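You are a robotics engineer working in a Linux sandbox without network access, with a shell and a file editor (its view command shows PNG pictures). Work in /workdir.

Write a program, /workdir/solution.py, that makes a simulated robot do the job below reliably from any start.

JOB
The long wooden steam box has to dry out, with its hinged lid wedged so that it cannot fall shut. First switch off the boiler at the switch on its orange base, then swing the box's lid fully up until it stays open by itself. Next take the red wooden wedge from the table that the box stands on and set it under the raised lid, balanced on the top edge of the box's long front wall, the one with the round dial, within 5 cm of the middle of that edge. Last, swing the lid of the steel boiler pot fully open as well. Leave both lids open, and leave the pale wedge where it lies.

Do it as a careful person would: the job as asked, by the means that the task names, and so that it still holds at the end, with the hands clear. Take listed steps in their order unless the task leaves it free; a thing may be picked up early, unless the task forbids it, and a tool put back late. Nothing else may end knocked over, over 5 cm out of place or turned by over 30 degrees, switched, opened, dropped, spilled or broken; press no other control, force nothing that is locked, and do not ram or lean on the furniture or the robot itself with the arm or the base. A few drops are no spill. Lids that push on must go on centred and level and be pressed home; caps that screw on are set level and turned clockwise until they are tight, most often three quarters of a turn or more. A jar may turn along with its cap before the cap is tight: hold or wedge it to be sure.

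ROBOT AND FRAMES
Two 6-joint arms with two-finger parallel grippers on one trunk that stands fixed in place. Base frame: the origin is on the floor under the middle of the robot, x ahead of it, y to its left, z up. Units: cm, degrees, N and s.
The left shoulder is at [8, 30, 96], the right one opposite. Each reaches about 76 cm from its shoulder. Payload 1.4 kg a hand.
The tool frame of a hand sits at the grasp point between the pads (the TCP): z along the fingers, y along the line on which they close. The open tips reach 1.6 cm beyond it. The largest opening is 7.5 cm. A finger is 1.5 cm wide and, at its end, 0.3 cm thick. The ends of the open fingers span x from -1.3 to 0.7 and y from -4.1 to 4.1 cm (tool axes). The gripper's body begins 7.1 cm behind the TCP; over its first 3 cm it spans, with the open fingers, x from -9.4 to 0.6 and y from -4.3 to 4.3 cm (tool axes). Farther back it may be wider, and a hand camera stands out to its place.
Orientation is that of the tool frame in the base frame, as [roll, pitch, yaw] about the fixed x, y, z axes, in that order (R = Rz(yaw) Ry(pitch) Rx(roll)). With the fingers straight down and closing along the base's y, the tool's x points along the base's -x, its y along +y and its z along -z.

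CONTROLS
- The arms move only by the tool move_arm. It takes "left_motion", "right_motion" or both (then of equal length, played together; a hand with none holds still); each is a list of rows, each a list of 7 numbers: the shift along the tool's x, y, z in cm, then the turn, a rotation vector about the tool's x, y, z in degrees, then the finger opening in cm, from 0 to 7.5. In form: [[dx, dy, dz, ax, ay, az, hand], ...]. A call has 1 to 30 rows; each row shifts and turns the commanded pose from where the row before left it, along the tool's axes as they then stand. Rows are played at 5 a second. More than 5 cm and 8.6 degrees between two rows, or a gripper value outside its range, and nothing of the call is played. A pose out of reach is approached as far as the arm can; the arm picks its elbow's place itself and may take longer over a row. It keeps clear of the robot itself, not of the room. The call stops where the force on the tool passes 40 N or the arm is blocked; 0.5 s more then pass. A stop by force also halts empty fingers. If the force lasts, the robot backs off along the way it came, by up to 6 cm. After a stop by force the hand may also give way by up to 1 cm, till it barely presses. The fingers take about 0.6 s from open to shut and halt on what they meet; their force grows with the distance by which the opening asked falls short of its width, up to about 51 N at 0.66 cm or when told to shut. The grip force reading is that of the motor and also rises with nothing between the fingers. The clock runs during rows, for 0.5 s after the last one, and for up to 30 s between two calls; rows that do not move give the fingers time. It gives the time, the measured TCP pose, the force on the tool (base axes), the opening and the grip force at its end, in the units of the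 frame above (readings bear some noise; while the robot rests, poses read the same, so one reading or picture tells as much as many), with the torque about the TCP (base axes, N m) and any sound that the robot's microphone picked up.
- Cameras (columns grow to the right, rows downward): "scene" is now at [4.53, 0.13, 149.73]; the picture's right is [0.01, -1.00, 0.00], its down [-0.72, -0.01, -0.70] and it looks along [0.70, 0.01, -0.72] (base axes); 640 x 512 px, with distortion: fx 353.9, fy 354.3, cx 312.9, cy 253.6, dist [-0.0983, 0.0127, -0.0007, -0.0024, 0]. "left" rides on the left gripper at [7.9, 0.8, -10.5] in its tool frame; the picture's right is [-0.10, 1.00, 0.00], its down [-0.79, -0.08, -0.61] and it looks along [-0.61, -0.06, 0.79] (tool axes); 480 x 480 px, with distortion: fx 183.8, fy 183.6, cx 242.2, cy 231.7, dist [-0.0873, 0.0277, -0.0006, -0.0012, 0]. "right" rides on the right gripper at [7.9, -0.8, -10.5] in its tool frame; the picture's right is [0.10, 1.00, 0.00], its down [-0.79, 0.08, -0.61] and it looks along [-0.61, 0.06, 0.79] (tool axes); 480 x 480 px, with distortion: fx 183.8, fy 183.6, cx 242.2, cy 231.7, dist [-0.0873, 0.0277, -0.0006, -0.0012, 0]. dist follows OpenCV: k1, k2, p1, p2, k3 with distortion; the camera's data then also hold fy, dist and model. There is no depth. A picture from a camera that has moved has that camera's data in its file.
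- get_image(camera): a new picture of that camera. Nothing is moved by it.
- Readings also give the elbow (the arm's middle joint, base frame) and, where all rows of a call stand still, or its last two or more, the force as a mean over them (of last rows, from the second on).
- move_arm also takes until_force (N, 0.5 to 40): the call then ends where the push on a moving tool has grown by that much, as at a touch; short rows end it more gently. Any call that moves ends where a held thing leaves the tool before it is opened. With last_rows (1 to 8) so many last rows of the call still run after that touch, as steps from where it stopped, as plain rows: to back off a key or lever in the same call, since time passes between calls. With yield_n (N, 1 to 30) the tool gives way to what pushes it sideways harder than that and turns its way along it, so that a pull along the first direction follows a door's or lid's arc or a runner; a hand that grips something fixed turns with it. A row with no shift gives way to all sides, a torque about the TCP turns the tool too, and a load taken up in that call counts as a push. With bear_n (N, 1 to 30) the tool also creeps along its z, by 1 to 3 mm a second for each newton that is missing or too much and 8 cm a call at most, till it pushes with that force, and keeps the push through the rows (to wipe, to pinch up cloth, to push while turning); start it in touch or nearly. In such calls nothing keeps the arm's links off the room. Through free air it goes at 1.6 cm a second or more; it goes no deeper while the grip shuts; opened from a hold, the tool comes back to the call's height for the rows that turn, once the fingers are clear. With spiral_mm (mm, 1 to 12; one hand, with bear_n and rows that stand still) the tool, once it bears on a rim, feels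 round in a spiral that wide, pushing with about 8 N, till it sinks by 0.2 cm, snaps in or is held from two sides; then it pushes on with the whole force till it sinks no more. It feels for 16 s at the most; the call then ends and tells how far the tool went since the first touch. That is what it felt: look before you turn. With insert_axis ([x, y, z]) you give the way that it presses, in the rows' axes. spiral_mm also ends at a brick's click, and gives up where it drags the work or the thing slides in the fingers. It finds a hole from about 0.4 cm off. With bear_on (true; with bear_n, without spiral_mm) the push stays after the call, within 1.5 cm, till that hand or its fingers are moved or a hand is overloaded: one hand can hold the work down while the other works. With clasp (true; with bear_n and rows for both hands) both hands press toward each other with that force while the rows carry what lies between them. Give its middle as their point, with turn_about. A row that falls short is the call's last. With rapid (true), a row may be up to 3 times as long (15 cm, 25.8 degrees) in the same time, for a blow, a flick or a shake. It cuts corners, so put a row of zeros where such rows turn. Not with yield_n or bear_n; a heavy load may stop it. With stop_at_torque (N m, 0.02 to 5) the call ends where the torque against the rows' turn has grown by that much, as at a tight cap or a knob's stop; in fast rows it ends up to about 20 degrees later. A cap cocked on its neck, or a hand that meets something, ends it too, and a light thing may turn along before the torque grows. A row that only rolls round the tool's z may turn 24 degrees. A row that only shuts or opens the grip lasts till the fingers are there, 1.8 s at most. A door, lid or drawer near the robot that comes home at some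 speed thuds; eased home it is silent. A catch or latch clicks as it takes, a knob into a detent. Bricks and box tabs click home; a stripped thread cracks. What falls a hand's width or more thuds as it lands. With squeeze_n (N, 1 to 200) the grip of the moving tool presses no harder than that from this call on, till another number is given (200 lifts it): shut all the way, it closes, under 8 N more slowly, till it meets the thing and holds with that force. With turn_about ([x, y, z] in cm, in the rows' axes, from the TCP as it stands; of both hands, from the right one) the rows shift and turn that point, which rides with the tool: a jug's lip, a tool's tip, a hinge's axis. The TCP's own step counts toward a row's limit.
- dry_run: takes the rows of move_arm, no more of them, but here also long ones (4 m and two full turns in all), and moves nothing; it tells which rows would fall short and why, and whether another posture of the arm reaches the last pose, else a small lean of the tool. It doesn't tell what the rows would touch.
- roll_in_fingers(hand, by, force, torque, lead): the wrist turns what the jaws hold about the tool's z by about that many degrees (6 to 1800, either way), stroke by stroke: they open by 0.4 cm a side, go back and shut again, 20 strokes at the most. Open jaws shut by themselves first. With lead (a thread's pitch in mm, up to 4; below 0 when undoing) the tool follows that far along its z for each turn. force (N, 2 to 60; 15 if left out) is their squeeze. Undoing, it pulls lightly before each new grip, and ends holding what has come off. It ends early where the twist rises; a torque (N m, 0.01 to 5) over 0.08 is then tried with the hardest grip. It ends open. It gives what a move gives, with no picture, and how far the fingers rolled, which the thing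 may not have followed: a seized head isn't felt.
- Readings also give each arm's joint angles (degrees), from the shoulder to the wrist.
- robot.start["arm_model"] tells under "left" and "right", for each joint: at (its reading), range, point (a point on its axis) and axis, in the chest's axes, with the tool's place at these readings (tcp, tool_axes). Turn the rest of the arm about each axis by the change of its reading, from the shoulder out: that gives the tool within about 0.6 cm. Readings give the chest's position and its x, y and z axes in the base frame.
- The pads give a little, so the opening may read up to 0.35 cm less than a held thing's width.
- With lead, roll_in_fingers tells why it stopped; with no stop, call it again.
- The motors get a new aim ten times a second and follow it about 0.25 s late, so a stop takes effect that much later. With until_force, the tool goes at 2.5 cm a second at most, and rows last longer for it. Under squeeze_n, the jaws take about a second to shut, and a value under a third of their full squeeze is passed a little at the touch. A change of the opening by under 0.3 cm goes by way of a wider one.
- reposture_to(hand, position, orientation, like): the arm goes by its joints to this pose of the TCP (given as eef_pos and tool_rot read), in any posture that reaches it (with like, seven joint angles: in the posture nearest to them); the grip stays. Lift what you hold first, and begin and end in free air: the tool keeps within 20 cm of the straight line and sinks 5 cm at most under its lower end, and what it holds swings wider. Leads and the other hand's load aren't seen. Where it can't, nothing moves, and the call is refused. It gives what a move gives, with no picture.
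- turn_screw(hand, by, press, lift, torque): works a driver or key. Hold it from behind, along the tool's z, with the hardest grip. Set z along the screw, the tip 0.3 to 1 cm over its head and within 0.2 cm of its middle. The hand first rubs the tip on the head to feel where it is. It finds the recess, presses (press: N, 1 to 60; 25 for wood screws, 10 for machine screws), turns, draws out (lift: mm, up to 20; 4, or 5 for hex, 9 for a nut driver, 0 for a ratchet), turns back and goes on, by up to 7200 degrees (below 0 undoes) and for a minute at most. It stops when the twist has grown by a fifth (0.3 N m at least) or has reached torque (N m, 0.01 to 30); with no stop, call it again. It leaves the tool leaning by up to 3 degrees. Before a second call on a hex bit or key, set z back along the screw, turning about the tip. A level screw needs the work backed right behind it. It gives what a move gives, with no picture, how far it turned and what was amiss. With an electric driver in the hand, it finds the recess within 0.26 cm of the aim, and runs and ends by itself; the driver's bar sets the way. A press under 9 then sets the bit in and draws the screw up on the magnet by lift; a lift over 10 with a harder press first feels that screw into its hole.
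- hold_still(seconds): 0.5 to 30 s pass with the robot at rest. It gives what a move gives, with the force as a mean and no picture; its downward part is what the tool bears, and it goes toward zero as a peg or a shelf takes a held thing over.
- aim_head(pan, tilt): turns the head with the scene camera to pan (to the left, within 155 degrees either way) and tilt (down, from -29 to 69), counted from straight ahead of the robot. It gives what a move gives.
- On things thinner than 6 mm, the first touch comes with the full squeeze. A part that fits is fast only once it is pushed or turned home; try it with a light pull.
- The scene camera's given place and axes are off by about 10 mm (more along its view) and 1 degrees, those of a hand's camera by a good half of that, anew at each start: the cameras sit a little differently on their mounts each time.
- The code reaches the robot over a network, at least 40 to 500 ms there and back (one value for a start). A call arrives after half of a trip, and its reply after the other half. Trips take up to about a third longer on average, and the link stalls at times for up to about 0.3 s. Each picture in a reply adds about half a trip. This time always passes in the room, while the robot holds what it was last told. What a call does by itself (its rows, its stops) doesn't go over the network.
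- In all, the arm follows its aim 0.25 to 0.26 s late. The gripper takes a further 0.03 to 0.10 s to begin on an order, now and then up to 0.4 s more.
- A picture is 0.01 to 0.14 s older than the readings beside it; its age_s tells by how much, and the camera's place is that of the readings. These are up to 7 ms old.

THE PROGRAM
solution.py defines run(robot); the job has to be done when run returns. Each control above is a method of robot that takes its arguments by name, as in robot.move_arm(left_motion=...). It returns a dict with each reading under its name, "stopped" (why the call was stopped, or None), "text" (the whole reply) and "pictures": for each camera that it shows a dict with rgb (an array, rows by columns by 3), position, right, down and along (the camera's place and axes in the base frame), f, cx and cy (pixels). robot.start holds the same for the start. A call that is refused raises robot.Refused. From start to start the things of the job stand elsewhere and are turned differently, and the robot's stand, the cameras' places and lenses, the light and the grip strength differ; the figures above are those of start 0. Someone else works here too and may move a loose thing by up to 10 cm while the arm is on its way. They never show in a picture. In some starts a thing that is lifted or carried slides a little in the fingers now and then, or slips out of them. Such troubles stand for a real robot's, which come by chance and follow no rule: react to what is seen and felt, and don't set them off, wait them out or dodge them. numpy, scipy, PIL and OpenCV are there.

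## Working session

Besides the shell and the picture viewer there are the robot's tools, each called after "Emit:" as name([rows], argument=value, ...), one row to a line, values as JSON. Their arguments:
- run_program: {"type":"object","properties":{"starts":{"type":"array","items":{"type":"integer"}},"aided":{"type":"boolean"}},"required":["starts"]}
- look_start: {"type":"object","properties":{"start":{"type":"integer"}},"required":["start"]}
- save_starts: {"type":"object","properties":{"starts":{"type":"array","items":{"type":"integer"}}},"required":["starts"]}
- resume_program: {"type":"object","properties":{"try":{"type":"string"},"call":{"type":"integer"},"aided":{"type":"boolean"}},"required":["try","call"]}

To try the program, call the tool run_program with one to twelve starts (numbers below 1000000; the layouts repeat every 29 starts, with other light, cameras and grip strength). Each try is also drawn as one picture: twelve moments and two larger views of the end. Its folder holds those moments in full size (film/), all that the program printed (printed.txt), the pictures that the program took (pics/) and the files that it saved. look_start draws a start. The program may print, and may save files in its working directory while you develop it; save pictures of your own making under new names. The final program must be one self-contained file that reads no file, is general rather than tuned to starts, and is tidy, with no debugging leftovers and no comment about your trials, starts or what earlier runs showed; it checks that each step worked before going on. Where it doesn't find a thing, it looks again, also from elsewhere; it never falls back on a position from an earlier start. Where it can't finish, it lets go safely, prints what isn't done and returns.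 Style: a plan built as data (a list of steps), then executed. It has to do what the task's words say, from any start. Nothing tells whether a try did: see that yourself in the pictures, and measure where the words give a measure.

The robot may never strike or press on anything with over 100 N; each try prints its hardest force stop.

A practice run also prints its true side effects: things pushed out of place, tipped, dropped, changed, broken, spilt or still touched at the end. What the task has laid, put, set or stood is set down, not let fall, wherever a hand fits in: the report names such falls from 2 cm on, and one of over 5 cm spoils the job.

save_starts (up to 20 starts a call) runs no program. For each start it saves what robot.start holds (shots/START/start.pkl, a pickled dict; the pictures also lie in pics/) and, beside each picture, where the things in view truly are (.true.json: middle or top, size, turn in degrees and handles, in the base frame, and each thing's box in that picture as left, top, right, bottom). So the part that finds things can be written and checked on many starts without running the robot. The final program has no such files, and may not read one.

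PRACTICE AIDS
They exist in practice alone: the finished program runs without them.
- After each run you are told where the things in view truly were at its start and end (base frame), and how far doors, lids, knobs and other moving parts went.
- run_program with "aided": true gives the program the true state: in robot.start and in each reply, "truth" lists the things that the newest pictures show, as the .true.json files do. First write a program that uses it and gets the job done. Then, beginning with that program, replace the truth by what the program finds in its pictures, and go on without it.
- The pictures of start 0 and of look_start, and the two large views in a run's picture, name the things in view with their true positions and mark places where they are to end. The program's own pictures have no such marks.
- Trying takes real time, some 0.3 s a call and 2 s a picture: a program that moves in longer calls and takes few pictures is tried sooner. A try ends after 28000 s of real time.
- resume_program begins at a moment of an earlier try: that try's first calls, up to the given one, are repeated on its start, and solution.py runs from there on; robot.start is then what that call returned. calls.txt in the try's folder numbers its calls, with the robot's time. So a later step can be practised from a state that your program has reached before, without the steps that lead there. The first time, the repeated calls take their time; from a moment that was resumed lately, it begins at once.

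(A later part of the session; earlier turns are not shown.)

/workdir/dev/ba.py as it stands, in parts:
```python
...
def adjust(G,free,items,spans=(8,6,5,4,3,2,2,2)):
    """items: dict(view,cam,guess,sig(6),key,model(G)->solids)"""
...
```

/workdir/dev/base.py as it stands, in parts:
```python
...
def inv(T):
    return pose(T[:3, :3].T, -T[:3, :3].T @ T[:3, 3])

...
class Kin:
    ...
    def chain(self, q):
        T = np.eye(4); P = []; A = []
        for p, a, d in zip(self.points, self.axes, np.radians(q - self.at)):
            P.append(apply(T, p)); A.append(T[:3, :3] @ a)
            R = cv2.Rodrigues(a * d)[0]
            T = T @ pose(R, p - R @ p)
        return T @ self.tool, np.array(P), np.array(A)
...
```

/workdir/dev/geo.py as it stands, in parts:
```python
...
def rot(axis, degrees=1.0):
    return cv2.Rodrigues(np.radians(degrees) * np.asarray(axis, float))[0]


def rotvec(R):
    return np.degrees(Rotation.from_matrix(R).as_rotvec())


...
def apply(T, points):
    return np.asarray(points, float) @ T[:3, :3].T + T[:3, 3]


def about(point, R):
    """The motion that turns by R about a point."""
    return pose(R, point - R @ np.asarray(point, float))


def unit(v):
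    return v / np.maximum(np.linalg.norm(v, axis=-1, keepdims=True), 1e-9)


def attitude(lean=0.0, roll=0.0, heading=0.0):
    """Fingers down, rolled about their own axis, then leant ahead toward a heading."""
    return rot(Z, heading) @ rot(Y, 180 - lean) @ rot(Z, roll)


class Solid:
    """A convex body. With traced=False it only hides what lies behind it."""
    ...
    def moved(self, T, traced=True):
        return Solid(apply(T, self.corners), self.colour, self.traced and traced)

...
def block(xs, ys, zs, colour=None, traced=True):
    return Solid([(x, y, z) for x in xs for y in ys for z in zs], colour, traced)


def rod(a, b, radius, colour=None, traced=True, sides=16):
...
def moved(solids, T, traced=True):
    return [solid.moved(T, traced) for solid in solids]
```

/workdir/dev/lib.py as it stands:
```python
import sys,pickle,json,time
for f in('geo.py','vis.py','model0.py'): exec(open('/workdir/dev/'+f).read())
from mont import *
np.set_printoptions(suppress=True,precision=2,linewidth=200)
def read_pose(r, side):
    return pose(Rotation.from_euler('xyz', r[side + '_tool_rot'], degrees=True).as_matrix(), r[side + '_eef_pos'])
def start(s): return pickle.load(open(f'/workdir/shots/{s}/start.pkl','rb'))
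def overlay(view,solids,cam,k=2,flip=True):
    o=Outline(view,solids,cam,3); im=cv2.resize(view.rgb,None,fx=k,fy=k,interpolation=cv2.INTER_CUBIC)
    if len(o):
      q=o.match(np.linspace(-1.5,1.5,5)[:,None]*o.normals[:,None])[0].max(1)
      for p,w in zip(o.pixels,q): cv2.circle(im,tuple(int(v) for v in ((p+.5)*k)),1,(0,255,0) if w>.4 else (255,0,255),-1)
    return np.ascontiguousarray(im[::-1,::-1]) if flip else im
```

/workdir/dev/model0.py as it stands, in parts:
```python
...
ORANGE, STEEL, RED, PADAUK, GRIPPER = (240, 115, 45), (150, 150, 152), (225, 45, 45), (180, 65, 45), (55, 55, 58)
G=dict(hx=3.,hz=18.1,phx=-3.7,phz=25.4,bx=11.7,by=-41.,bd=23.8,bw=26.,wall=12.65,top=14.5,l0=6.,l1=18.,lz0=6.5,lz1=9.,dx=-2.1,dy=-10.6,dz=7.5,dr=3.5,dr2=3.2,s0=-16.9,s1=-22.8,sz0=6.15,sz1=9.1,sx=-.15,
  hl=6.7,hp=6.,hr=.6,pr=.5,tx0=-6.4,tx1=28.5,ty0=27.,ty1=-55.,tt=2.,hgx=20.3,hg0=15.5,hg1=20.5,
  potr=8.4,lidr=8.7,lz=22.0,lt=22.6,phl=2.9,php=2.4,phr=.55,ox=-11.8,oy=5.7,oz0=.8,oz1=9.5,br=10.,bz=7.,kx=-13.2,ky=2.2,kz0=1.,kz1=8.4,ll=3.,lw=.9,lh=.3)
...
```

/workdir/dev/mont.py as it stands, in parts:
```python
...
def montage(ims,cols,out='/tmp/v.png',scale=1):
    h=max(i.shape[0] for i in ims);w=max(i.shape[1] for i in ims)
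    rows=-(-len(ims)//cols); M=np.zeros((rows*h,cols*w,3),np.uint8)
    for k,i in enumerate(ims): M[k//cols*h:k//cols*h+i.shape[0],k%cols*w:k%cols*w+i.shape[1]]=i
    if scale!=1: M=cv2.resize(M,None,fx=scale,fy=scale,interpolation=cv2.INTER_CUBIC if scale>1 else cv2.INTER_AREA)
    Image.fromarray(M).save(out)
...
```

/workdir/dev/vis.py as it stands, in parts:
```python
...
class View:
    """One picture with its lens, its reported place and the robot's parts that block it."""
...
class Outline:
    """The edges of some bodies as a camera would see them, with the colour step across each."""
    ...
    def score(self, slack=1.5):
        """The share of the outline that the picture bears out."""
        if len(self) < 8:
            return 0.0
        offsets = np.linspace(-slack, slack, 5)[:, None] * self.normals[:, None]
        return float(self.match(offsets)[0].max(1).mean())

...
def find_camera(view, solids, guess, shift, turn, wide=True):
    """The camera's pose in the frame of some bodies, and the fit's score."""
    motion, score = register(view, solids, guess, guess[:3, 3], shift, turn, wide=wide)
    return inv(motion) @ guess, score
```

View /tmp/v.png

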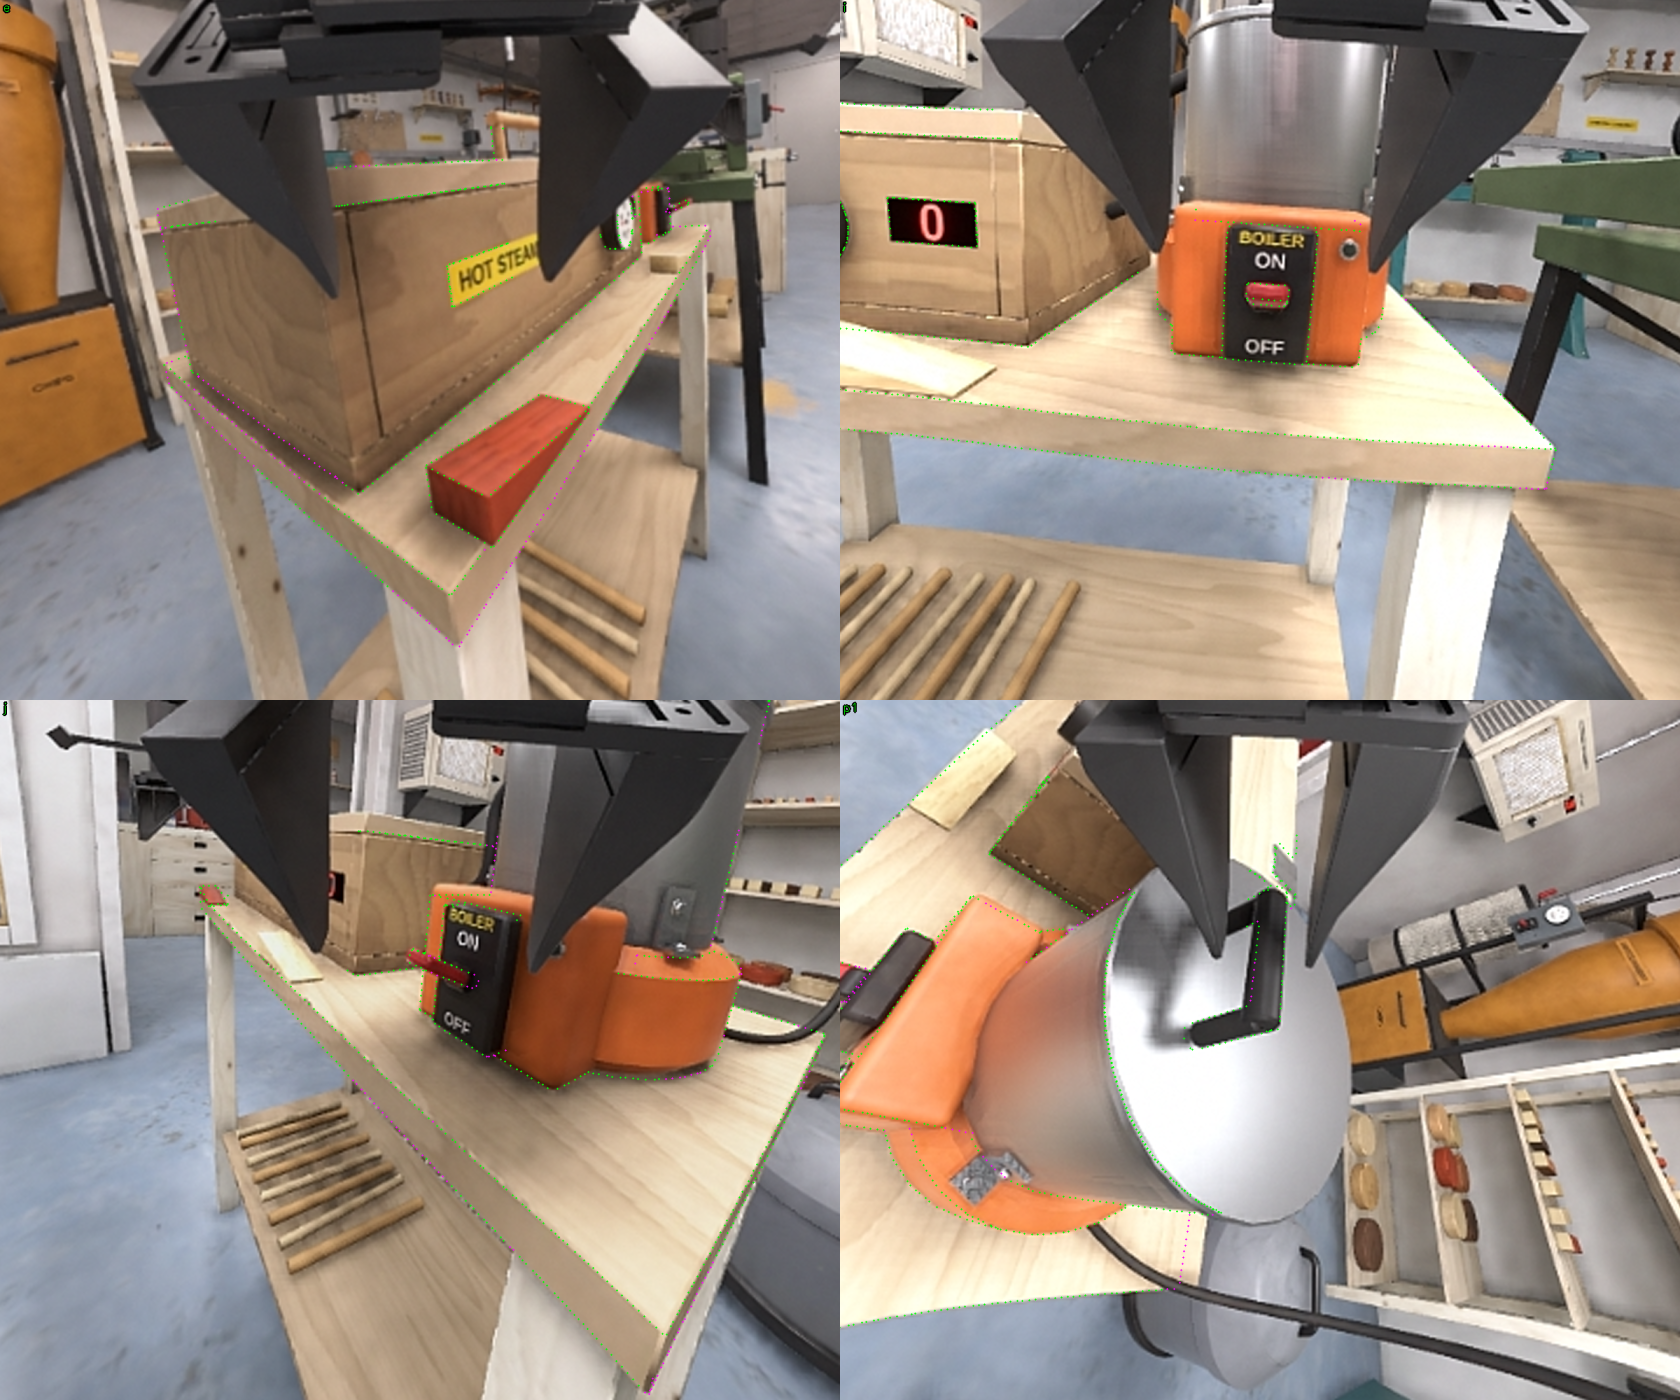

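```bash
cd /workdir/dev && cat >> model0.py <<'E'
G.update(hx=3.06, hz=18.13, phx=-3.75, phz=25.41, bx=11.85, by=-41, bd=24, bw=26.00, wall=12.8, top=14.5, l0=6, l1=18, lz0=6.36, lz1=8.79, dx=-1.87, dy=-11, dz=7.14, dr=3.2, dr2=3.05, s0=-17.05, s1=-22.95, sz0=6.25, sz1=9, sx=-0.10, hl=6.75, hp=6.00, hr=0.65, pr=0.5, tx0=-6.1, tx1=29, ty0=27.1, ty1=-54.9, tt=2.2, hgx=20.1, hg0=15, hg1=20, potr=7.97, lidr=8.05, lz=21.5, lt=22.1, phl=2.80, php=2.5, phr=0.5, ox=-11.4, oy=5.8, oz0=0.3, oz1=8.8, br=9.95, bz=6.3, kx=-12.95, ky=2.45, kz0=0.97, kz1=8.6, ll=3.5, lw=1, lh=0.36)
F=dict(x0=-.5,x1=.6,t0=.2,i0=0.,xm0=-1.9,xm1=.6,tm=.65,im=0.,xb0=-4.8,xb1=.6,tb=1.7,ib=0.,zt=1.6)
def finger_model(w,F=F):
    f=type('g',(),F); g=w/2; S=[]
    secs=[(f.x0,f.x1,f.i0,f.t0,f.zt),(f.xm0,f.xm1,f.im,f.tm,-.8),(f.xb0,f.xb1,f.ib,f.tb,-4.)]
    for s in(1,-1):
        for pair in (secs[:2],secs[1:]):
            S.append(Solid([(x,s*(g+y),z) for x0,x1,y0,y1,z in pair for x,y in((x0,y0),(x1,y0),(x1,y1),(x0,y1))],GRIPPER))
    return S+[block((-10,.8),(-8,8),(-7,-3.8))]
E
cat > /tmp/a.py <<'E'
import sys; sys.path.insert(0,'/workdir/dev')
from ba import *
items=[]
Ms={s:[] for s in('left','right')}
for k in range(29):
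  d=start(k)
  for s in Ms:
    v=View(d['pictures'][s]); g=inv(read_pose(d,s))@v.pose; Ms[s].append(g[:3,3])
    cam,sc=find_camera(v,finger_model(7.5),g,.6,.7)
    items.append(dict(n=f'{k}{s[0]}',view=v,cam=cam,guess=g,sig=[.5,.5,.5,.6,.6,.6],key=7.5,model=lambda F:finger_model(7.5,F),sc=sc))
for s in Ms: print(np.mean(Ms[s],0),np.std(Ms[s],0))
print([round(i['sc'],2) for i in items])
d=start(0); M={s:inv(read_pose(d,s))@View(d['pictures'][s]).pose for s in('left','right')}
for run,sw in(('003',50),('004',0)):
  for n,c,r in pickle.load(open(f'/workdir/runs/{run}_start0/log.pkl','rb')):
    if c=='scene':continue
    v=View(r['pictures'][c]); w=0.02 if n in('c0','s0','s1','s2','s3') else 7.5 if sw else 3.5 if c=='left' else 3.
    cam,sc=find_camera(v,finger_model(w),M[c],.6,.7)
    items.append(dict(n=n,view=v,cam=cam,guess=M[c],sig=[3,3,3,.6,.6,.6],key=w,model=lambda F,w=w:finger_model(w,F)))
free={k:.5 for k in F}; free.update(zt=.01,x1=.01,xm1=.03,xb1=.03,i0=.02)
adjust(F,free,items,(4,3,2,2,2))
E=np.array([np.r_[it['cam'][:3,3]-it['guess'][:3,3],rotvec(it['cam'][:3,:3]@it['guess'][:3,:3].T)] for it in items])
print(E[:58].mean(0),E[:58].std(0),abs(E[:58]).max(0))
print([round(Outline(i['view'],i['model'](F),i['cam'],2).score(),2) for i in items])
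for it,e in list(zip(items,E))[:2]+list(zip(items,E))[58::2]: print(it['n'],e,'tcp in cam',inv(it['cam'])[:3,3])
montage([lab(overlay(it['view'],it['model'](F),it['cam'],3)[450:900,300:1150],it['n']) for it in items if it['n'] in('c','c0','3r','b1')],2,scale=.8)
E
python3 /tmp/a.py
```

```text
[  7.91   0.78 -10.5 ] [0.04 0.02 0.02]
[  7.93  -0.77 -10.46] [0.08 0.09 0.07]
[0.56, 0.61, 0.73, 0.42, 0.56, 0.7, 0.44, 0.68, 0.67, 0.74, 0.68, 0.72, 0.57, 0.75, 0.67, 0.81, 0.54, 0.65, 0.61, 0.63, 0.6, 0.46, 0.65, 0.66, 0.52, 0.48, 0.61, 0.69, 0.67, 0.67, 0.63, 0.76, 0.62, 0.78, 0.56, 0.66, 0.64, 0.88, 0.56, 0.67, 0.5, 0.69, 0.54, 0.76, 0.48, 0.61, 0.53, 0.68, 0.64, 0.69, 0.55, 0.74, 0.67, 0.44, 0.61, 0.62, 0.6, 0.73]
4 0.656; 3 0.672; 2 0.677; 2 0.676; 2 0.678; 
x0=-0.45, x1=0.60, t0=0.28, i0=0.00, xm0=-1.55, xm1=0.62, tm=0.64, im=-0.19, xb0=-4.20(±0.35), xb1=0.60, tb=1.90, ib=-0.17, zt=1.59
[ 0.04  0.   -0.02 -0.    0.01 -0.01] [0.47 0.3  0.56 0.18 0.11 0.18] [1.1  0.76 1.4  0.44 0.28 0.39]
[0.58, 0.61, 0.78, 0.46, 0.6, 0.68, 0.49, 0.67, 0.68, 0.73, 0.72, 0.7, 0.6, 0.76, 0.7, 0.8, 0.58, 0.66, 0.66, 0.63, 0.64, 0.49, 0.69, 0.66, 0.53, 0.54, 0.62, 0.71, 0.68, 0.65, 0.63, 0.74, 0.63, 0.77, 0.61, 0.67, 0.66, 0.92, 0.61, 0.65, 0.54, 0.67, 0.54, 0.79, 0.54, 0.65, 0.56, 0.71, 0.65, 0.67, 0.58, 0.73, 0.73, 0.46, 0.67, 0.61, 0.61, 0.76, 0.85, 0.68, 0.77, 0.77, 0.54, 0.47, 0.76, 0.86, 0.73, 0.64, 0.59, 0.75, 0.74, 0.76, 0.84, 0.85, 0.83, 0.87, 0.81, 0.73, 0.18, 0.49, 0.86, 0.84, 0.88, 0.77, 0.89, 0.84, 0.74]
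0l [-0.33  0.4  -0.01 -0.02 -0.07 -0.18] tcp in cam [-0.48 -0.38 12.98]
0r [ 0.33 -0.19  0.66  0.15  0.05 -0.06] tcp in cam [ 0.1   0.61 12.9 ]
a [-0.35  0.43  0.01  0.12 -0.01 -0.14] tcp in cam [-0.48 -0.37 12.95]
c [-0.34  0.43 -0.01  0.1  -0.02 -0.13] tcp in cam [-0.48 -0.38 12.98]
d [-0.32  0.42 -0.06  0.1   0.   -0.14] tcp in cam [-0.47 -0.38 13.03]
f [-0.34  0.44 -0.02  0.08 -0.05 -0.09] tcp in cam [-0.49 -0.38 12.99]
h [ 0.56 -0.17  0.16 -0.73  0.06  0.41] tcp in cam [-0.04  0.46 13.44]
j [ 0.35 -0.19  0.73  0.02 -0.12 -0.02] tcp in cam [ 0.08  0.62 12.86]
l [ 0.36 -0.21  0.67  0.1  -0.07 -0.14] tcp in cam [ 0.09  0.6  12.91]
n [ 0.37 -0.19  0.66  0.16 -0.13 -0.06] tcp in cam [ 0.1   0.59 12.92]
p [ 0.37 -0.19  0.66  0.12 -0.13 -0.05] tcp in cam [ 0.1   0.59 12.93]
s0 [ 0.93 -0.3   0.2   0.12  0.07 -0.01] tcp in cam [ 0.15  0.8  13.64]
s2 [-1.1  -0.1  -1.08 -0.03 -0.01  0.  ] tcp in cam [ 0.13 -1.61 13.4 ]
b0 [-0.57  0.38  0.49  0.14  0.05 -0.04] tcp in cam [-0.44 -0.24 12.43]
b2 [-0.53  0.39  0.41  0.18  0.04 -0.02] tcp in cam [-0.44 -0.26 12.53]
p0 [ 0.03 -0.18  1.27 -0.16  0.02  0.1 ] tcp in cam [ 0.09  0.72 12.24]
p3 [-0.04 -0.16  1.36  0.11  0.05  0.03] tcp in cam [ 0.11  0.73 12.12]
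```

View /tmp/v.png

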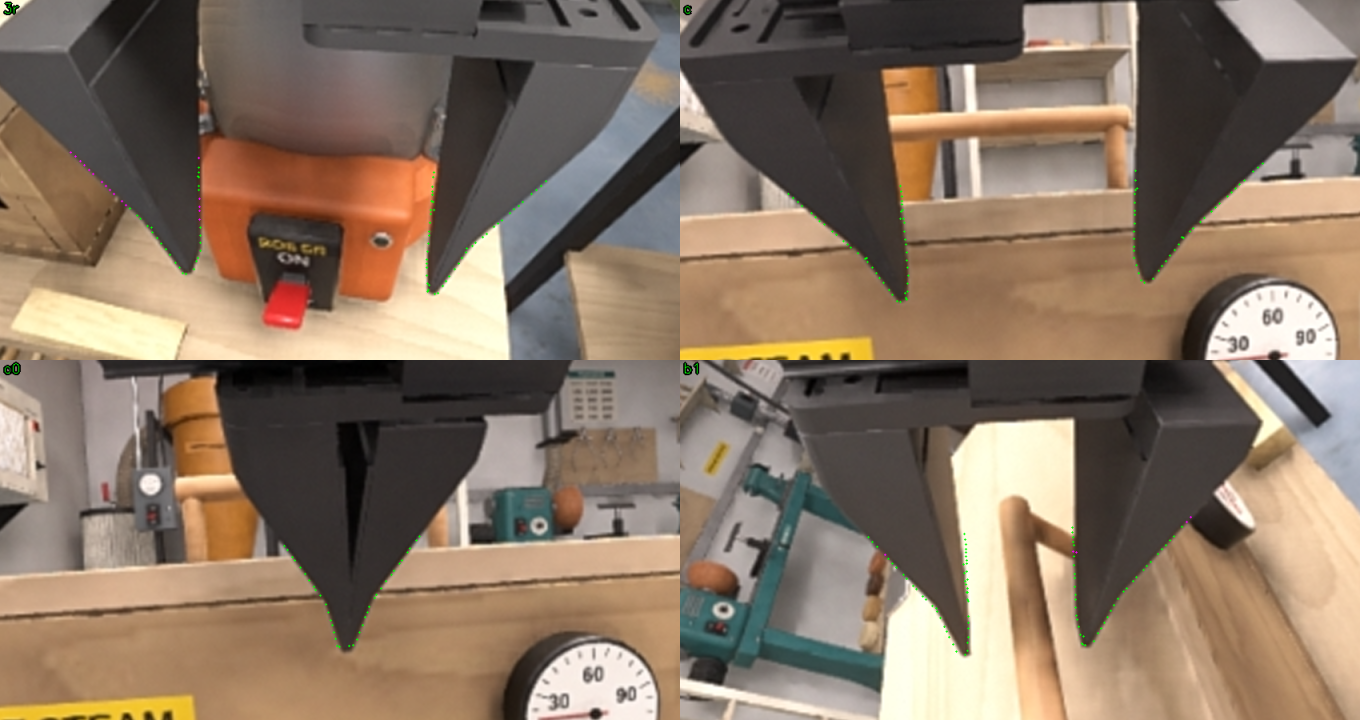

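```bash
cd /workdir/dev && python3 - <<'E'
s=open('/tmp/a.py').read()
s=s.replace("cam=cam,guess=M[c],sig=[3,3,3,.6,.6,.6]","cam=items[c=='right']['cam'],guess=items[c=='right']['cam'],c=c,sig=[.005]*6")
s=s.replace("adjust(F,free,items,(4,3,2,2,2))","""free.update(i0=.2,xb0=2,xm0=2)
for _ in range(4):
    adjust(F,free,items,(3,2))
    for it in items[58:]: it['cam']=it['guess']=items[it['c']=='right']['cam']""")
s=s.replace("for it,e in list","for it,e in [] and list")
s=s[:s.index('for it,e in []')]+s[s.index('montage('):]
open('/tmp/a.py','w').write(s)
E
python3 /tmp/a.py | tail -4
```

```text
3 0.67; 2 0.674; 
x0=-0.61, x1=0.54, t0=0.30, i0=0.05, xm0=-1.82, xm1=0.54, tm=0.66, im=-0.12, xb0=-7.05(±1.42), xb1=0.68, tb=1.72, ib=1.06(±0.36), zt=1.55
[ 0.01  0.   -0.17 -0.01  0.01  0.  ] [0.47 0.3  0.57 0.19 0.11 0.17] [1.09 0.75 1.6  0.47 0.29 0.35]
[0.57, 0.6, 0.78, 0.46, 0.6, 0.69, 0.48, 0.68, 0.67, 0.73, 0.71, 0.72, 0.59, 0.76, 0.7, 0.8, 0.57, 0.66, 0.66, 0.64, 0.64, 0.48, 0.68, 0.66, 0.53, 0.54, 0.62, 0.71, 0.67, 0.66, 0.63, 0.75, 0.63, 0.78, 0.6, 0.67, 0.67, 0.93, 0.61, 0.66, 0.54, 0.69, 0.53, 0.8, 0.54, 0.65, 0.55, 0.72, 0.66, 0.68, 0.58, 0.73, 0.72, 0.44, 0.66, 0.61, 0.6, 0.76, 0.84, 0.68, 0.76, 0.73, 0.55, 0.48, 0.76, 0.85, 0.67, 0.64, 0.57, 0.72, 0.74, 0.76, 0.83, 0.83, 0.82, 0.86, 0.77, 0.69, 0.14, 0.44, 0.83, 0.84, 0.86, 0.77, 0.89, 0.85, 0.72]
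```

```bash
cd /workdir/dev
cat > /tmp/a.py <<'E'
import sys,pickle,re; sys.path.insert(0,'/workdir/dev')
from base import *
np.set_printoptions(suppress=True,precision=2,linewidth=200)
d=pickle.load(open('/workdir/shots/0/start.pkl','rb'))
K={s:Kin(d,s) for s in('left','right')}
for run in('003','004'):
 E=[]
 for l in open(f'/workdir/runs/{run}_start0/printed.txt'):
    if ' goal ' not in l: continue
    v=[np.array(x.replace(',',' ').split(),float) for x in re.findall(r'\[([^\]]*)\]',l)]
    q=v[4][Kin.USED]; T=K[l.split()[0]].chain(q)[0]
    E.append(T[:3,3]-v[0]-v[1])
 print(np.mean(E,0),np.std(E,0),np.abs(E).max(0))
E
python3 /tmp/a.py
```

```text
[ 0.03  0.01 -0.  ] [0.02 0.02 0.03] [0.07 0.06 0.06]
[0.01 0.01 0.  ] [0.03 0.03 0.04] [0.08 0.07 0.09]
```

```bash
cd /workdir/dev && cat > model.py <<'E'

# ---------------------------------------------------- the things, in cm
# The box's frame has its origin on the table under the middle of the front wall, x into the box
# and y along it. The boiler's frame has its origin on the table under the pot, x away from the switch.

PINE, PLY, BEECH, TABLE = (240, 215, 180), (200, 160, 115), (235, 175, 115), (220, 190, 150)
YELLOW, WHITE, BLACK, GREY = (250, 215, 40), (255, 255, 255), (35, 32, 32), (55, 55, 58)
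ORANGE, RED, PADAUK = (240, 115, 45), (225, 45, 45), (180, 65, 45)
STEEL, DULL_STEEL = (150, 150, 152), (130, 125, 125)

TABLE_HEIGHT, TABLE_EDGE = 72.4, -6.1
WALL_HEIGHT, WALL_THICKNESS = 12.7, 1.8
LABEL = np.array([0, 12.0, 7.6])
SWITCH_PIVOT, SWITCH_ON, SWITCH_OFF = np.array([-13.0, 0, 4.8]), 23, -27

BOX = [
    block((0, WALL_THICKNESS), (-26, 26), (0, WALL_HEIGHT), PLY),
    block((22.2, 24), (-26, 26), (0, WALL_HEIGHT), PLY),
    block((1.8, 22.2), (-26, -24.2), (0, WALL_HEIGHT), PLY),
    block((1.8, 22.2), (24.2, 26), (0, WALL_HEIGHT), PLY),
    block((1, 23), (-25, 25), (0, WALL_THICKNESS), PLY, traced=False),
    block((-0.03, 0), (6, 18), (6.36, 8.8), YELLOW),
    block((-0.1, 0), (-22.95, -17.05), (6.25, 9), BLACK),
    rod((0, -11, 7.14), (-1.87, -11, 7.14), 3.2, BLACK, sides=32),
    rod((0, -11, 7.14), (-1.9, -11, 7.14), 3.05, WHITE, sides=32),
    block((TABLE_EDGE, 29), (-54.9, 27.1), (-2.2, 0), TABLE),
]
BOILER = [
    rod((0, 0, 6), (0, 0, 21.5), 7.97, DULL_STEEL, sides=40),
    rod((0, 0, 0.3), (0, 0, 6.3), 9.95, ORANGE, sides=32),
    block((-11.4, -5), (-5.8, 5.8), (0.3, 8.8), ORANGE),
    block((-12.95, -11), (-2.45, 2.45), (1, 8.6), BLACK),
]
# The wedge's frame is on its sole, under its centre of mass, with y toward the thick end.
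WEDGE = Solid([(x, y, z) for x in (-1.5, 1.5)
               for y, z in ((3.65, 0), (3.65, 2.2), (-6.35, 0), (-6.35, 0.22))], PADAUK)


class Lid:
    """A hinged lid with a bar handle, described shut in its owner's frame."""

    def __init__(self, plate, front, underside, hinge, bar, posts, radius, colour, travel):
        self.front, self.underside, self.radius, self.travel = front, underside, radius, travel
        self.hinge, self.bar = np.array(hinge, float), np.array(bar, float)
        self.solids = plate + [rod(self.bar - (posts + radius) * Y, self.bar + (posts + radius) * Y, radius, colour)]
        self.solids += [rod((bar[0], y, underside + 0.3), (bar[0], y, bar[2]), 0.5, colour) for y in (-posts, posts)]

    def swing(self, angle):
        return about(self.hinge, rot(Y, angle))


BOX_LID = Lid([block((0, 24), (-26, 26), (12.8, 14.5), PINE)]
              + [block((20.1, 24), (y, y + 5), (14.5, 14.65), STEEL) for y in (-20, 15)],
              front=0, underside=12.7, hinge=(24.35, 0, 14.5), bar=(3.05, 0, 18.1),
              posts=6, radius=0.65, colour=BEECH, travel=105)
POT_LID = Lid([rod((0, 0, 21.5), (0, 0, 22.1), 8.05, STEEL, sides=40)],
              front=-8.05, underside=21.5, hinge=(8.8, 0, 22.1), bar=(-3.75, 0, 25.4),
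              posts=2.45, radius=0.5, colour=BLACK, travel=110)


def lever(angle):
    return block((-3.5, 0), (-1, 1), (-0.36, 0.36), RED).moved(pose(rot(Y, angle), SWITCH_PIVOT))


TIP, WIDEST = 1.6, 7.5
# Cross-sections of a finger: z, from x, to x, and its inner and outer face.
FINGER = [(TIP, -0.55, 0.6, 0.02, 0.3), (-0.8, -1.7, 0.6, -0.15, 0.65), (-4.0, -4.2, 0.62, -0.05, 1.82),
          (-7.1, -9.0, 0.62, 0.0, 2.0)]


def fingers(opening, pad=0.0, colour=None, sections=FINGER):
    return [Solid([(x, side * (opening / 2 + y), z + pad) for z, x0, x1, inner, outer in pair
                   for x in (x0 - pad, x1 + pad) for y in (inner - pad, outer + pad)], colour)
            for side in (1, -1) for pair in zip(sections, sections[1:])]


PALM = [block((-9.6, 1), (-4.6, 4.6), (-10, -5.6)), rod((-4.4, 0, -9), (-4.4, 0, -20), 3.6, sides=8)]

E
cat > hand.py <<'E'

# ------------------------------------------------------------------- hands


class Failed(Exception):
    """A step could not be done, or was seen not to have worked."""


def difference(a, b):
    """Shift and turn that lead from pose b to pose a."""
    return np.r_[a[:3, 3] - b[:3, 3], rotvec(a[:3, :3] @ b[:3, :3].T)]


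def nudged(T, change):
    return pose(rot(change[3:]) @ T[:3, :3], T[:3, 3] + change[:3])


class Arm:
    """The kinematics of one arm, in the base frame."""

    JOINTS = [0, 1, 3, 4, 5, 6]
    GIVE = np.degrees(0.01 / np.array([80, 80, 80, 10, 10, 10]))  # degrees for each N cm

    def __init__(self, start, side):
        model = {key: np.array(value, float) for key, value in start["arm_model"][side].items()}
        chest = pose(np.array(start["chest axes"], float).T, start["chest position"])
        self.home = model["at"][self.JOINTS]
        self.low, self.high = model["range"][self.JOINTS].T + [[3], [-3]]
        self.points = apply(chest, model["point"][self.JOINTS])
        self.axes = unit(model["axis"][self.JOINTS] @ chest[:3, :3].T)
        self.tool = chest @ pose(Rotation.from_matrix(model["tool_axes"].T).as_matrix(), model["tcp"])

    def chain(self, q):
        """The tool's pose, and the point and axis of each joint."""
        T, points, axes = np.eye(4), [], []
        for point, axis, turn in zip(self.points, self.axes, q - self.home):
            points.append(apply(T, point))
            axes.append(T[:3, :3] @ axis)
            T = T @ about(point, rot(axis, turn))
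        return T @ self.tool, np.array(points), np.array(axes)

    def jacobian(self, q):
        T, points, axes = self.chain(q)
        return T, np.c_[np.radians(np.cross(axes, T[:3, 3] - points)), axes].T

    def solve(self, goal, q):
        """Joint angles near q that reach the goal, or None."""
        weights = np.array([1, 1, 1, 0.35, 0.35, 0.35])
        for _ in range(40):
            T, J = self.jacobian(q)
            miss, J = difference(goal, T) * weights, J * weights[:, None]
            if np.linalg.norm(miss) < 0.03:
                return q
            step = np.linalg.solve(J.T @ J + 2e-4 * np.eye(6), J.T @ miss)
            q = np.clip(q + step * min(1, 20 / np.abs(step).max()), self.low, self.high)
        return None


class Hand:
    """One gripper. It is led by poses in the box's frame, and learns from its camera where it truly is."""

    def __init__(self, cell, side):
        self.cell, self.side = cell, side
        self.arm = Arm(cell.readings, side)
        self.aim = self.joints
        self.opening = min(self.width, WIDEST)
        self.mount = None
        self.sightings, self.weights = [], []

    @property
    def joints(self):
        return np.array(self.cell.readings[self.side + "_joint angles"], float)[Arm.JOINTS]

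    @property
    def width(self):
        return max(float(self.cell.readings[self.side + "_gripper_width"]), 0.0)

    # -- where the hand truly is

    def _error_modes(self, q):
        """How offsets of the joints, of the camera's mount and of the box's place move the tool."""
        T, J = self.arm.jacobian(q)
        yaw = np.r_[np.radians(np.cross(Z, T[:3, 3] - self.cell.box[:3, 3])), Z]
        return np.c_[J * [1, 1, 1, 2, 2, 2], np.r_[np.zeros((3, 3)), 0.6 * T[:3, :3]],
                     np.eye(6)[:, :3] * [1.2, 1.2, 0.3], yaw]

    def _covariance(self, a, b):
        near = math.exp(-0.5 * np.sum(((a[0] - b[0]) / 30) ** 2))
        return a[1] @ b[1].T + near * np.diag(np.repeat([0.2, 0.4], 3) ** 2)

    def error(self, q):
        """The true pose less the read one, by regression on the sightings so far."""
        here = (q, self._error_modes(q))
        return sum((self._covariance(here, s) @ w for s, w in zip(self.sightings, self.weights)), np.zeros(6))

    def learn(self, true_pose):
        q = self.joints
        self.sightings = [s for s in self.sightings if np.abs(s[0] - q).max() > 3]
        self.sightings.append((q, self._error_modes(q), difference(self.cell.box @ true_pose, self.arm.chain(q)[0])))
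        gram = np.block([[self._covariance(a, b) for b in self.sightings] for a in self.sightings])
        noise = np.diag(np.tile(np.repeat([0.07, 0.3], 3) ** 2, len(self.sightings)))
        self.weights = np.linalg.solve(gram + noise, np.concatenate([s[2] for s in self.sightings])).reshape(-1, 6)

    def pose_at(self, q):
        return inv(self.cell.box) @ nudged(self.arm.chain(q)[0], self.error(q))

    @property
    def pose(self):
        return self.pose_at(self.joints)

    def picture(self):
        view = View(self.cell.robot.get_image(camera=self.side)["pictures"][self.side])
        if self.mount is None:
            self.mount = inv(self.arm.chain(self.joints)[0]) @ view.pose
        view.blockers = moved(PALM + fingers(self.width, 0.35), inv(self.mount))
        return view

    def calibrate(self):
        """Find the camera's true place on the hand from the outline of the open fingers."""
        view = self.picture()
        view.blockers = []
        solids = fingers(WIDEST, 0, GREY, FINGER[:3]) + [block((-10, 0.8), (-8, 8), (-7, -3.8))]
        mount, score = find_camera(view, solids, inv(self.arm.chain(self.joints)[0]) @ view.pose, 0.6, 0.7)
        print('calib', self.side, score, difference(mount, self.mount))
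        self.mount = mount

    # -- motion

    def route(self, poses, q=None):
        """Joint angles that truly reach each of the poses in turn, or None."""
        q, route = self.aim if q is None else q, []
        for goal in poses:
            for _ in range(2):
                q = self.arm.solve(nudged(self.cell.box @ goal, -self.error(q)), q)
                if q is None:
                    return None
            route.append(q)
        return route

    def play(self, route, opening=None, pace=3.0, rest=0, **options):
        """Run through joint angles, at `pace` cm a row at the most."""
        self.opening = self.opening if opening is None else opening
        rows, q, T = [], self.aim, self.arm.chain(self.aim)[0]
        for goal in list(route) + [route[-1]] * rest:
            coarse = [self.arm.chain(p)[0] for p in np.linspace(q, goal, 9)]
            strides = np.array([difference(b, a) for a, b in zip(coarse, coarse[1:])]).reshape(-1, 2, 3)
            count = math.ceil(8 * (np.linalg.norm(strides, axis=2) / [pace, min(7.5, 2.5 * pace)]).max() + 1e-6)
            for q in np.linspace(q, goal, count + 1)[1:]:
                step = inv(T) @ self.arm.chain(q)[0]
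                T = T @ step
                rows.append(([*step[:3, 3].tolist(), *rotvec(step[:3, :3]).tolist(), float(self.opening)], q))
        for first in range(0, len(rows), 30):
            part = rows[first:first + 30]
            reply = self.cell.call("move_arm", **{self.side + "_motion": [row for row, _ in part]}, **options)
            self.aim = part[-1][1]
            if reply["stopped"]:
                self.aim = self.joints
                raise Failed(f"the {self.side} arm was stopped: {reply['stopped']}")

    def braced(self, q, force):
        """The aim that makes the soft joints come to rest at q while the tool pushes with a force."""
        J = np.degrees(self.arm.jacobian(q)[1][:3])
        return q + Arm.GIVE * (J.T @ self.cell.box[:3, :3] @ force)

    def move(self, *poses, **options):
        route = self.route(poses)
        if route is None:
            raise Failed(f"the {self.side} hand cannot reach")
        self.play(route, **options)

    def settle(self, goal, within=0.15):
        """Take up what friction and load have left between the hand and a goal in free air."""
        for _ in range(4):
            if np.linalg.norm(difference(goal, self.pose)[:3]) < within:
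                break
            route = self.route([goal])
            if route is None:
                break
            self.play([route[0] + np.clip(self.aim - self.joints, -2, 2)], pace=1)

E
cat > ex3.py <<'E'

import pickle
np.set_printoptions(suppress=True, precision=2, linewidth=200)
class Cell:
    def __init__(self, robot):
        self.robot = robot; self.readings = dict(robot.start); self.log = []
        t = {x['name']: x for x in robot.start['truth']}
        c = t['steam box lid']; ax = np.array(c['axis']); yaw = math.degrees(math.atan2(-ax[0], ax[1]))
        self.box = pose(rot(Z, yaw), (*c['centre'][:2], 72.4)) @ pose(p=(-11.95, 0, 0))
        self.boiler = pose(p=(11.85, -41, 0)); self.ang = {}
    def call(self, name, **kw):
        r = getattr(self.robot, name)(**kw); self.readings = dict(r)
        self.ang.update({x['name']: x['now'] for x in r['truth'] if 'now' in x})
        return r
    def solids(self):
        return BOX + moved(BOX_LID.solids, BOX_LID.swing(self.ang.get('steam box lid', 0))) + moved(BOILER + moved(POT_LID.solids, POT_LID.swing(self.ang.get('boiler lid', 0))), self.boiler)
    def look(self, h, name, learn=True):
        v = h.picture(); s = (.6, 1.5) if h.sightings else (1.5, 3)
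        cam, sc = find_camera(v, self.solids(), h.pose @ h.mount, *s)
        T = cam @ inv(h.mount)
        print('  look', name, round(sc, 2), difference(T, h.pose))
        self.log.append((name, h.side, dict(pictures={h.side: dict(rgb=v.rgb)}, cam=cam, mount=h.mount, ang=dict(self.ang), w=h.width)))
        if learn: h.learn(T)

def grip_pose(point, at, lean, roll, opening):
    """point is put at (along, up) in the hand"""
    R = attitude(lean); up = -R[:, 0]
    return pose(attitude(lean, roll), point - at[0] * R[:, 2] - at[1] * up) @ pose(p=(.5, 0, 0))

def run(robot):
    c = Cell(robot)
    try:
      for side, lid, frame, roll, lean0, W, key in (('left', BOX_LID, np.eye(4), 90, 53, 4.5, 'steam box lid'), ('right', POT_LID, c.boiler, -90, 45, 2, 'boiler lid')):
        h = Hand(c, side)
        def hook(th, lean, w=7.5, deep=1.9): return frame @ grip_pose(apply(lid.swing(th), lid.bar), (TIP - deep, w / 2 + .55 + lid.radius), lean, roll, w)
        def push(th, lean, s, w): return frame @ grip_pose(apply(lid.swing(th), (lid.front + s, 0, lid.underside)), (TIP, -w / 2), lean, roll, w)
        def go(T, th, f, w=None, name=''):
            q = h.route([T])[0]
            h.play([h.braced(q, f * (rot(Y, th + 5) @ Z))], opening=w, pace=.8)
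            r = c.readings
            print(name, 'th', th, 'true', c.ang.get(key), 'f', round(f, 1), 'err', difference(h.pose, T)[[0, 2, 4]], 'dq', h.aim - h.joints, 'tau', h.arm.jacobian(h.joints)[1].T @ np.r_[np.degrees(r[side + '_ft_force']) / 100, r[side + '_moment']], 'w', h.width, r.get('heard', ''))
        T0 = pose(p=(0, 0, -.4)) @ hook(0, lean0)
        h.move(pose(attitude(30), T0[:3, 3] + [-12, 0, 7]))
        h.calibrate(); c.look(h, side[0] + 'a')
        P = T0 @ pose(p=(0, 0, -4.5))
        h.move(P); c.look(h, side[0] + 'b'); h.settle(P)
        h.move(T0, pace=.8); h.settle(T0); c.look(h, side[0] + 'c')
        for f in (W / 2, W): go(hook(0, lean0), 0, f)
        for th, dl in ((5, 0), (10, 2), (15, 4), (20, 8), (25, 11), (30, 14), (35, 16)):
            go(hook(th, lean0 + dl), th, W * math.cos(math.radians(th)))
            if th in (10, 35): c.look(h, side[0] + str(th), False)
        T = hook(35, lean0 + 16); R = attitude(lean0 + 16)
        s = apply(inv(frame @ lid.swing(35)), T[:3, 3] + TIP * R[:, 2] + .4 * R[:, 0])[0] - lid.front
        print('s', s)
        go(push(36, lean0 + 16, s, 3), 36, W * .9, 3); c.look(h, side[0] + 'd', False)
        go(push(42, 72, 3, 3.5), 42, W * .75, 3.5); c.look(h, side[0] + 'e', False)
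        for th, lean in ((50, 76), (60, 80), (70, 85), (80, 90), (85, 90), (90, 92), (95, 95), (100, 95), (103, 95)):
            go(push(th, lean, 3, 6), th, W * max(0, math.cos(math.radians(th))), 6)
            if th in (60, 90, 103): c.look(h, side[0] + str(th), False)
        h.move(push(70, 85, 3, 6), pose(attitude(45, roll), T0[:3, 3] + [-6, 0, 10]), opening=7.5); c.look(h, side[0] + 'f')
        if side == 'left':
            for n, T in (('g', pose(attitude(12, 90), (.9, 0, 17))), ('h', pose(attitude(12, 90), (-5, 15, 17))), ('i', pose(attitude(15, 90), (-5.5, 21, 6))), ('j', pose(attitude(30, 0), (-9, 12, 22)))):
                h.move(T, opening=4.5); c.look(h, 'l' + n)
      c.log.append(('z', 'scene', dict(robot.get_image(camera='scene'))))
    finally:
        pickle.dump(c.log, open('log.pkl', 'wb'))
        print('.' * 2600)
E
cat geo.py vis.py model.py hand.py ex3.py > ../solution.py
```

```text
(no output)
```

Emit:
run_program(starts=[0], aided=true)

```text
start 0: the program crashed; ended at 27 s after 22 calls; force stops 1, the hardest at 40 N; side effects: steam lid is still touched; picture: runs/005_start0/film.png
truly, at the start (base frame, cm): steam boiler switch middle [47.9, -23.0, 77.9], turned to 50.0 degrees (shut 0.0, open 50.0); steam box lid middle [62.9, 18.0, 86.0], turned to -0.0 degrees (shut 0.0, open 105.0); padauk wedge middle [46.2, 37.8, 73.5], turned 0.0 degrees; boiler lid middle [62.7, -23.0, 94.7], turned to -0.0 degrees (shut 0.0, open 110.0); pine wedge middle [46.5, -3.2, 73.5], turned 0.0 degrees
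truly, at the end (base frame, cm): steam boiler switch middle [47.9, -23.0, 77.9], turned to 50.0 degrees (shut 0.0, open 50.0); steam box lid middle [62.9, 18.0, 86.0], turned to -0.0 degrees (shut 0.0, open 105.0); padauk wedge middle [46.2, 37.8, 73.5], turned 0.0 degrees; boiler lid middle [62.7, -23.0, 94.7], turned to -0.0 degrees (shut 0.0, open 110.0); pine wedge middle [46.5, -3.2, 73.5], turned 0.0 degrees
truly, parts that move: steam boiler switch turns from 0 (shut) to 50 (open) degrees: 50 at the start, 50 to 50 on the way, 50 at the end; steam box lid turns from 0 (shut) to 105 (open) degrees: -0 at the start, -0 to 4.4 on the way, -0 at the end; boiler lid turns from 0 (shut) to 110 (open) degrees: -0 at the start, -0 to -0 on the way, -0 at the end
..........................................................................................................................................................................................................................................................................................................................................................................................................................................................................................................................................................................................................................................................................................................................................................................................................................................................................................................................................................................................................................................................................................................................................................................................................................................................................................................................................................................................................................................................................................................................................................................................................................................
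Traceback (most recent call last):
  File "solution.py", line 598, in run
    go(hook(th, lean0 + dl), th, W * math.cos(math.radians(th)))
    ~~^^^^^^^^^^^^^^^^^^^^^^^^^^^^^^^^^^^^^^^^^^^^^^^^^^^^^^^^^^
  File "solution.py", line 587, in go
    h.play([h.braced(q, f * (rot(Y, th + 5) @ Z))], opening=w, pace=.8)
    ~~~~~~^^^^^^^^^^^^^^^^^^^^^^^^^^^^^^^^^^^^^^^^^^^^^^^^^^^^^^^^^^^^^
  File "solution.py", line 526, in play
    raise Failed(f"the {self.side} arm was stopped: {reply['stopped']}")
<run_path>.Failed: the left arm was stopped: stopped in row 3 (left hand): the force on the tool passed its limit at 40 N (the readings are from after the stop); the commanded pose is now the measured one
```

```bash
cd /workdir/dev; grep -v '^\.\.\.' ../runs/005_start0/printed.txt | head -20 | cut -c1-220; python3 mont.py ../runs/005_start0 lb,lc,l10 3 1.2
```

```text
calib left 0.8960686573860905 [-0.45  0.4  -0.05 -0.02  0.3  -0.29]
  look la 0.73 [-0.33 -0.31  0.74 -0.06 -3.13 -0.13]
  look lb 0.69 [-0.19  0.15  0.    0.   -0.21 -0.23]
  look lc 0.69 [ 0.12 -0.15 -0.16  0.16  0.06  0.29]
 th 0 true -0.0 f 2.2 err [ 0.19 -0.11 -0.42] dq [-0.15 -1.35 -0.34 -1.29  0.61 -0.27] tau [ 0.12  1.63  0.5   0.2  -0.47  0.08] w 7.48 
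 th 0 true -0.0 f 4.5 err [ 0.23 -0.09 -0.51] dq [-0.07 -2.08 -0.89 -3.29  1.44 -0.84] tau [ 0.5   2.51  1.14  0.55 -0.71  0.15] w 7.48 
 th 5 true -0.0 f 4.5 err [-0.59 -1.52  1.97] dq [-0.26 -2.83 -1.89 -4.58  1.7  -0.97] tau [ 0.63  3.83  2.36  1.05 -0.86  0.27] w 7.45 
 th 10 true 0.2 f 4.4 err [-1.36 -3.01  5.05] dq [-0.32 -3.48 -2.38 -6.89  2.54 -1.79] tau [ 0.48  3.78  2.79  1.23 -0.79  0.43] w 7.42 
  look l10 0.63 [-0.1  -0.14 -0.19  0.1   0.33 -0.25]
 th 15 true 1.9 f 4.3 err [-2.09 -3.97  6.9 ] dq [-0.6  -3.34 -3.49 -8.04  2.71 -2.37] tau [ 0.37  5.27  5.23  2.37 -0.71  0.62] w 7.42 
 th 20 true 2.6 f 4.2 err [-3.07 -5.15 10.52] dq [ -0.98  -2.93  -3.68 -12.24   2.67  -3.6 ] tau [ 0.53  4.53  6.52  2.85 -0.31  0.78] w 7.42 
 th 25 true 3.1 f 4.1 err [-4.24 -6.5  13.39] dq [ -1.52  -2.37  -5.3  -14.25   2.07  -4.11] tau [ 1.79  3.18  6.45  2.72 -0.22  0.77] w 7.35 
 th 30 true 4.4 f 3.9 err [-5.35 -7.42 15.95] dq [ -2.35  -1.37  -6.43 -16.92   0.5   -5.12] tau [2.81 2.74 9.68 4.15 0.41 1.13] w 7.31 
Traceback (most recent call last):
  File "solution.py", line 598, in run
    go(hook(th, lean0 + dl), th, W * math.cos(math.radians(th)))
```

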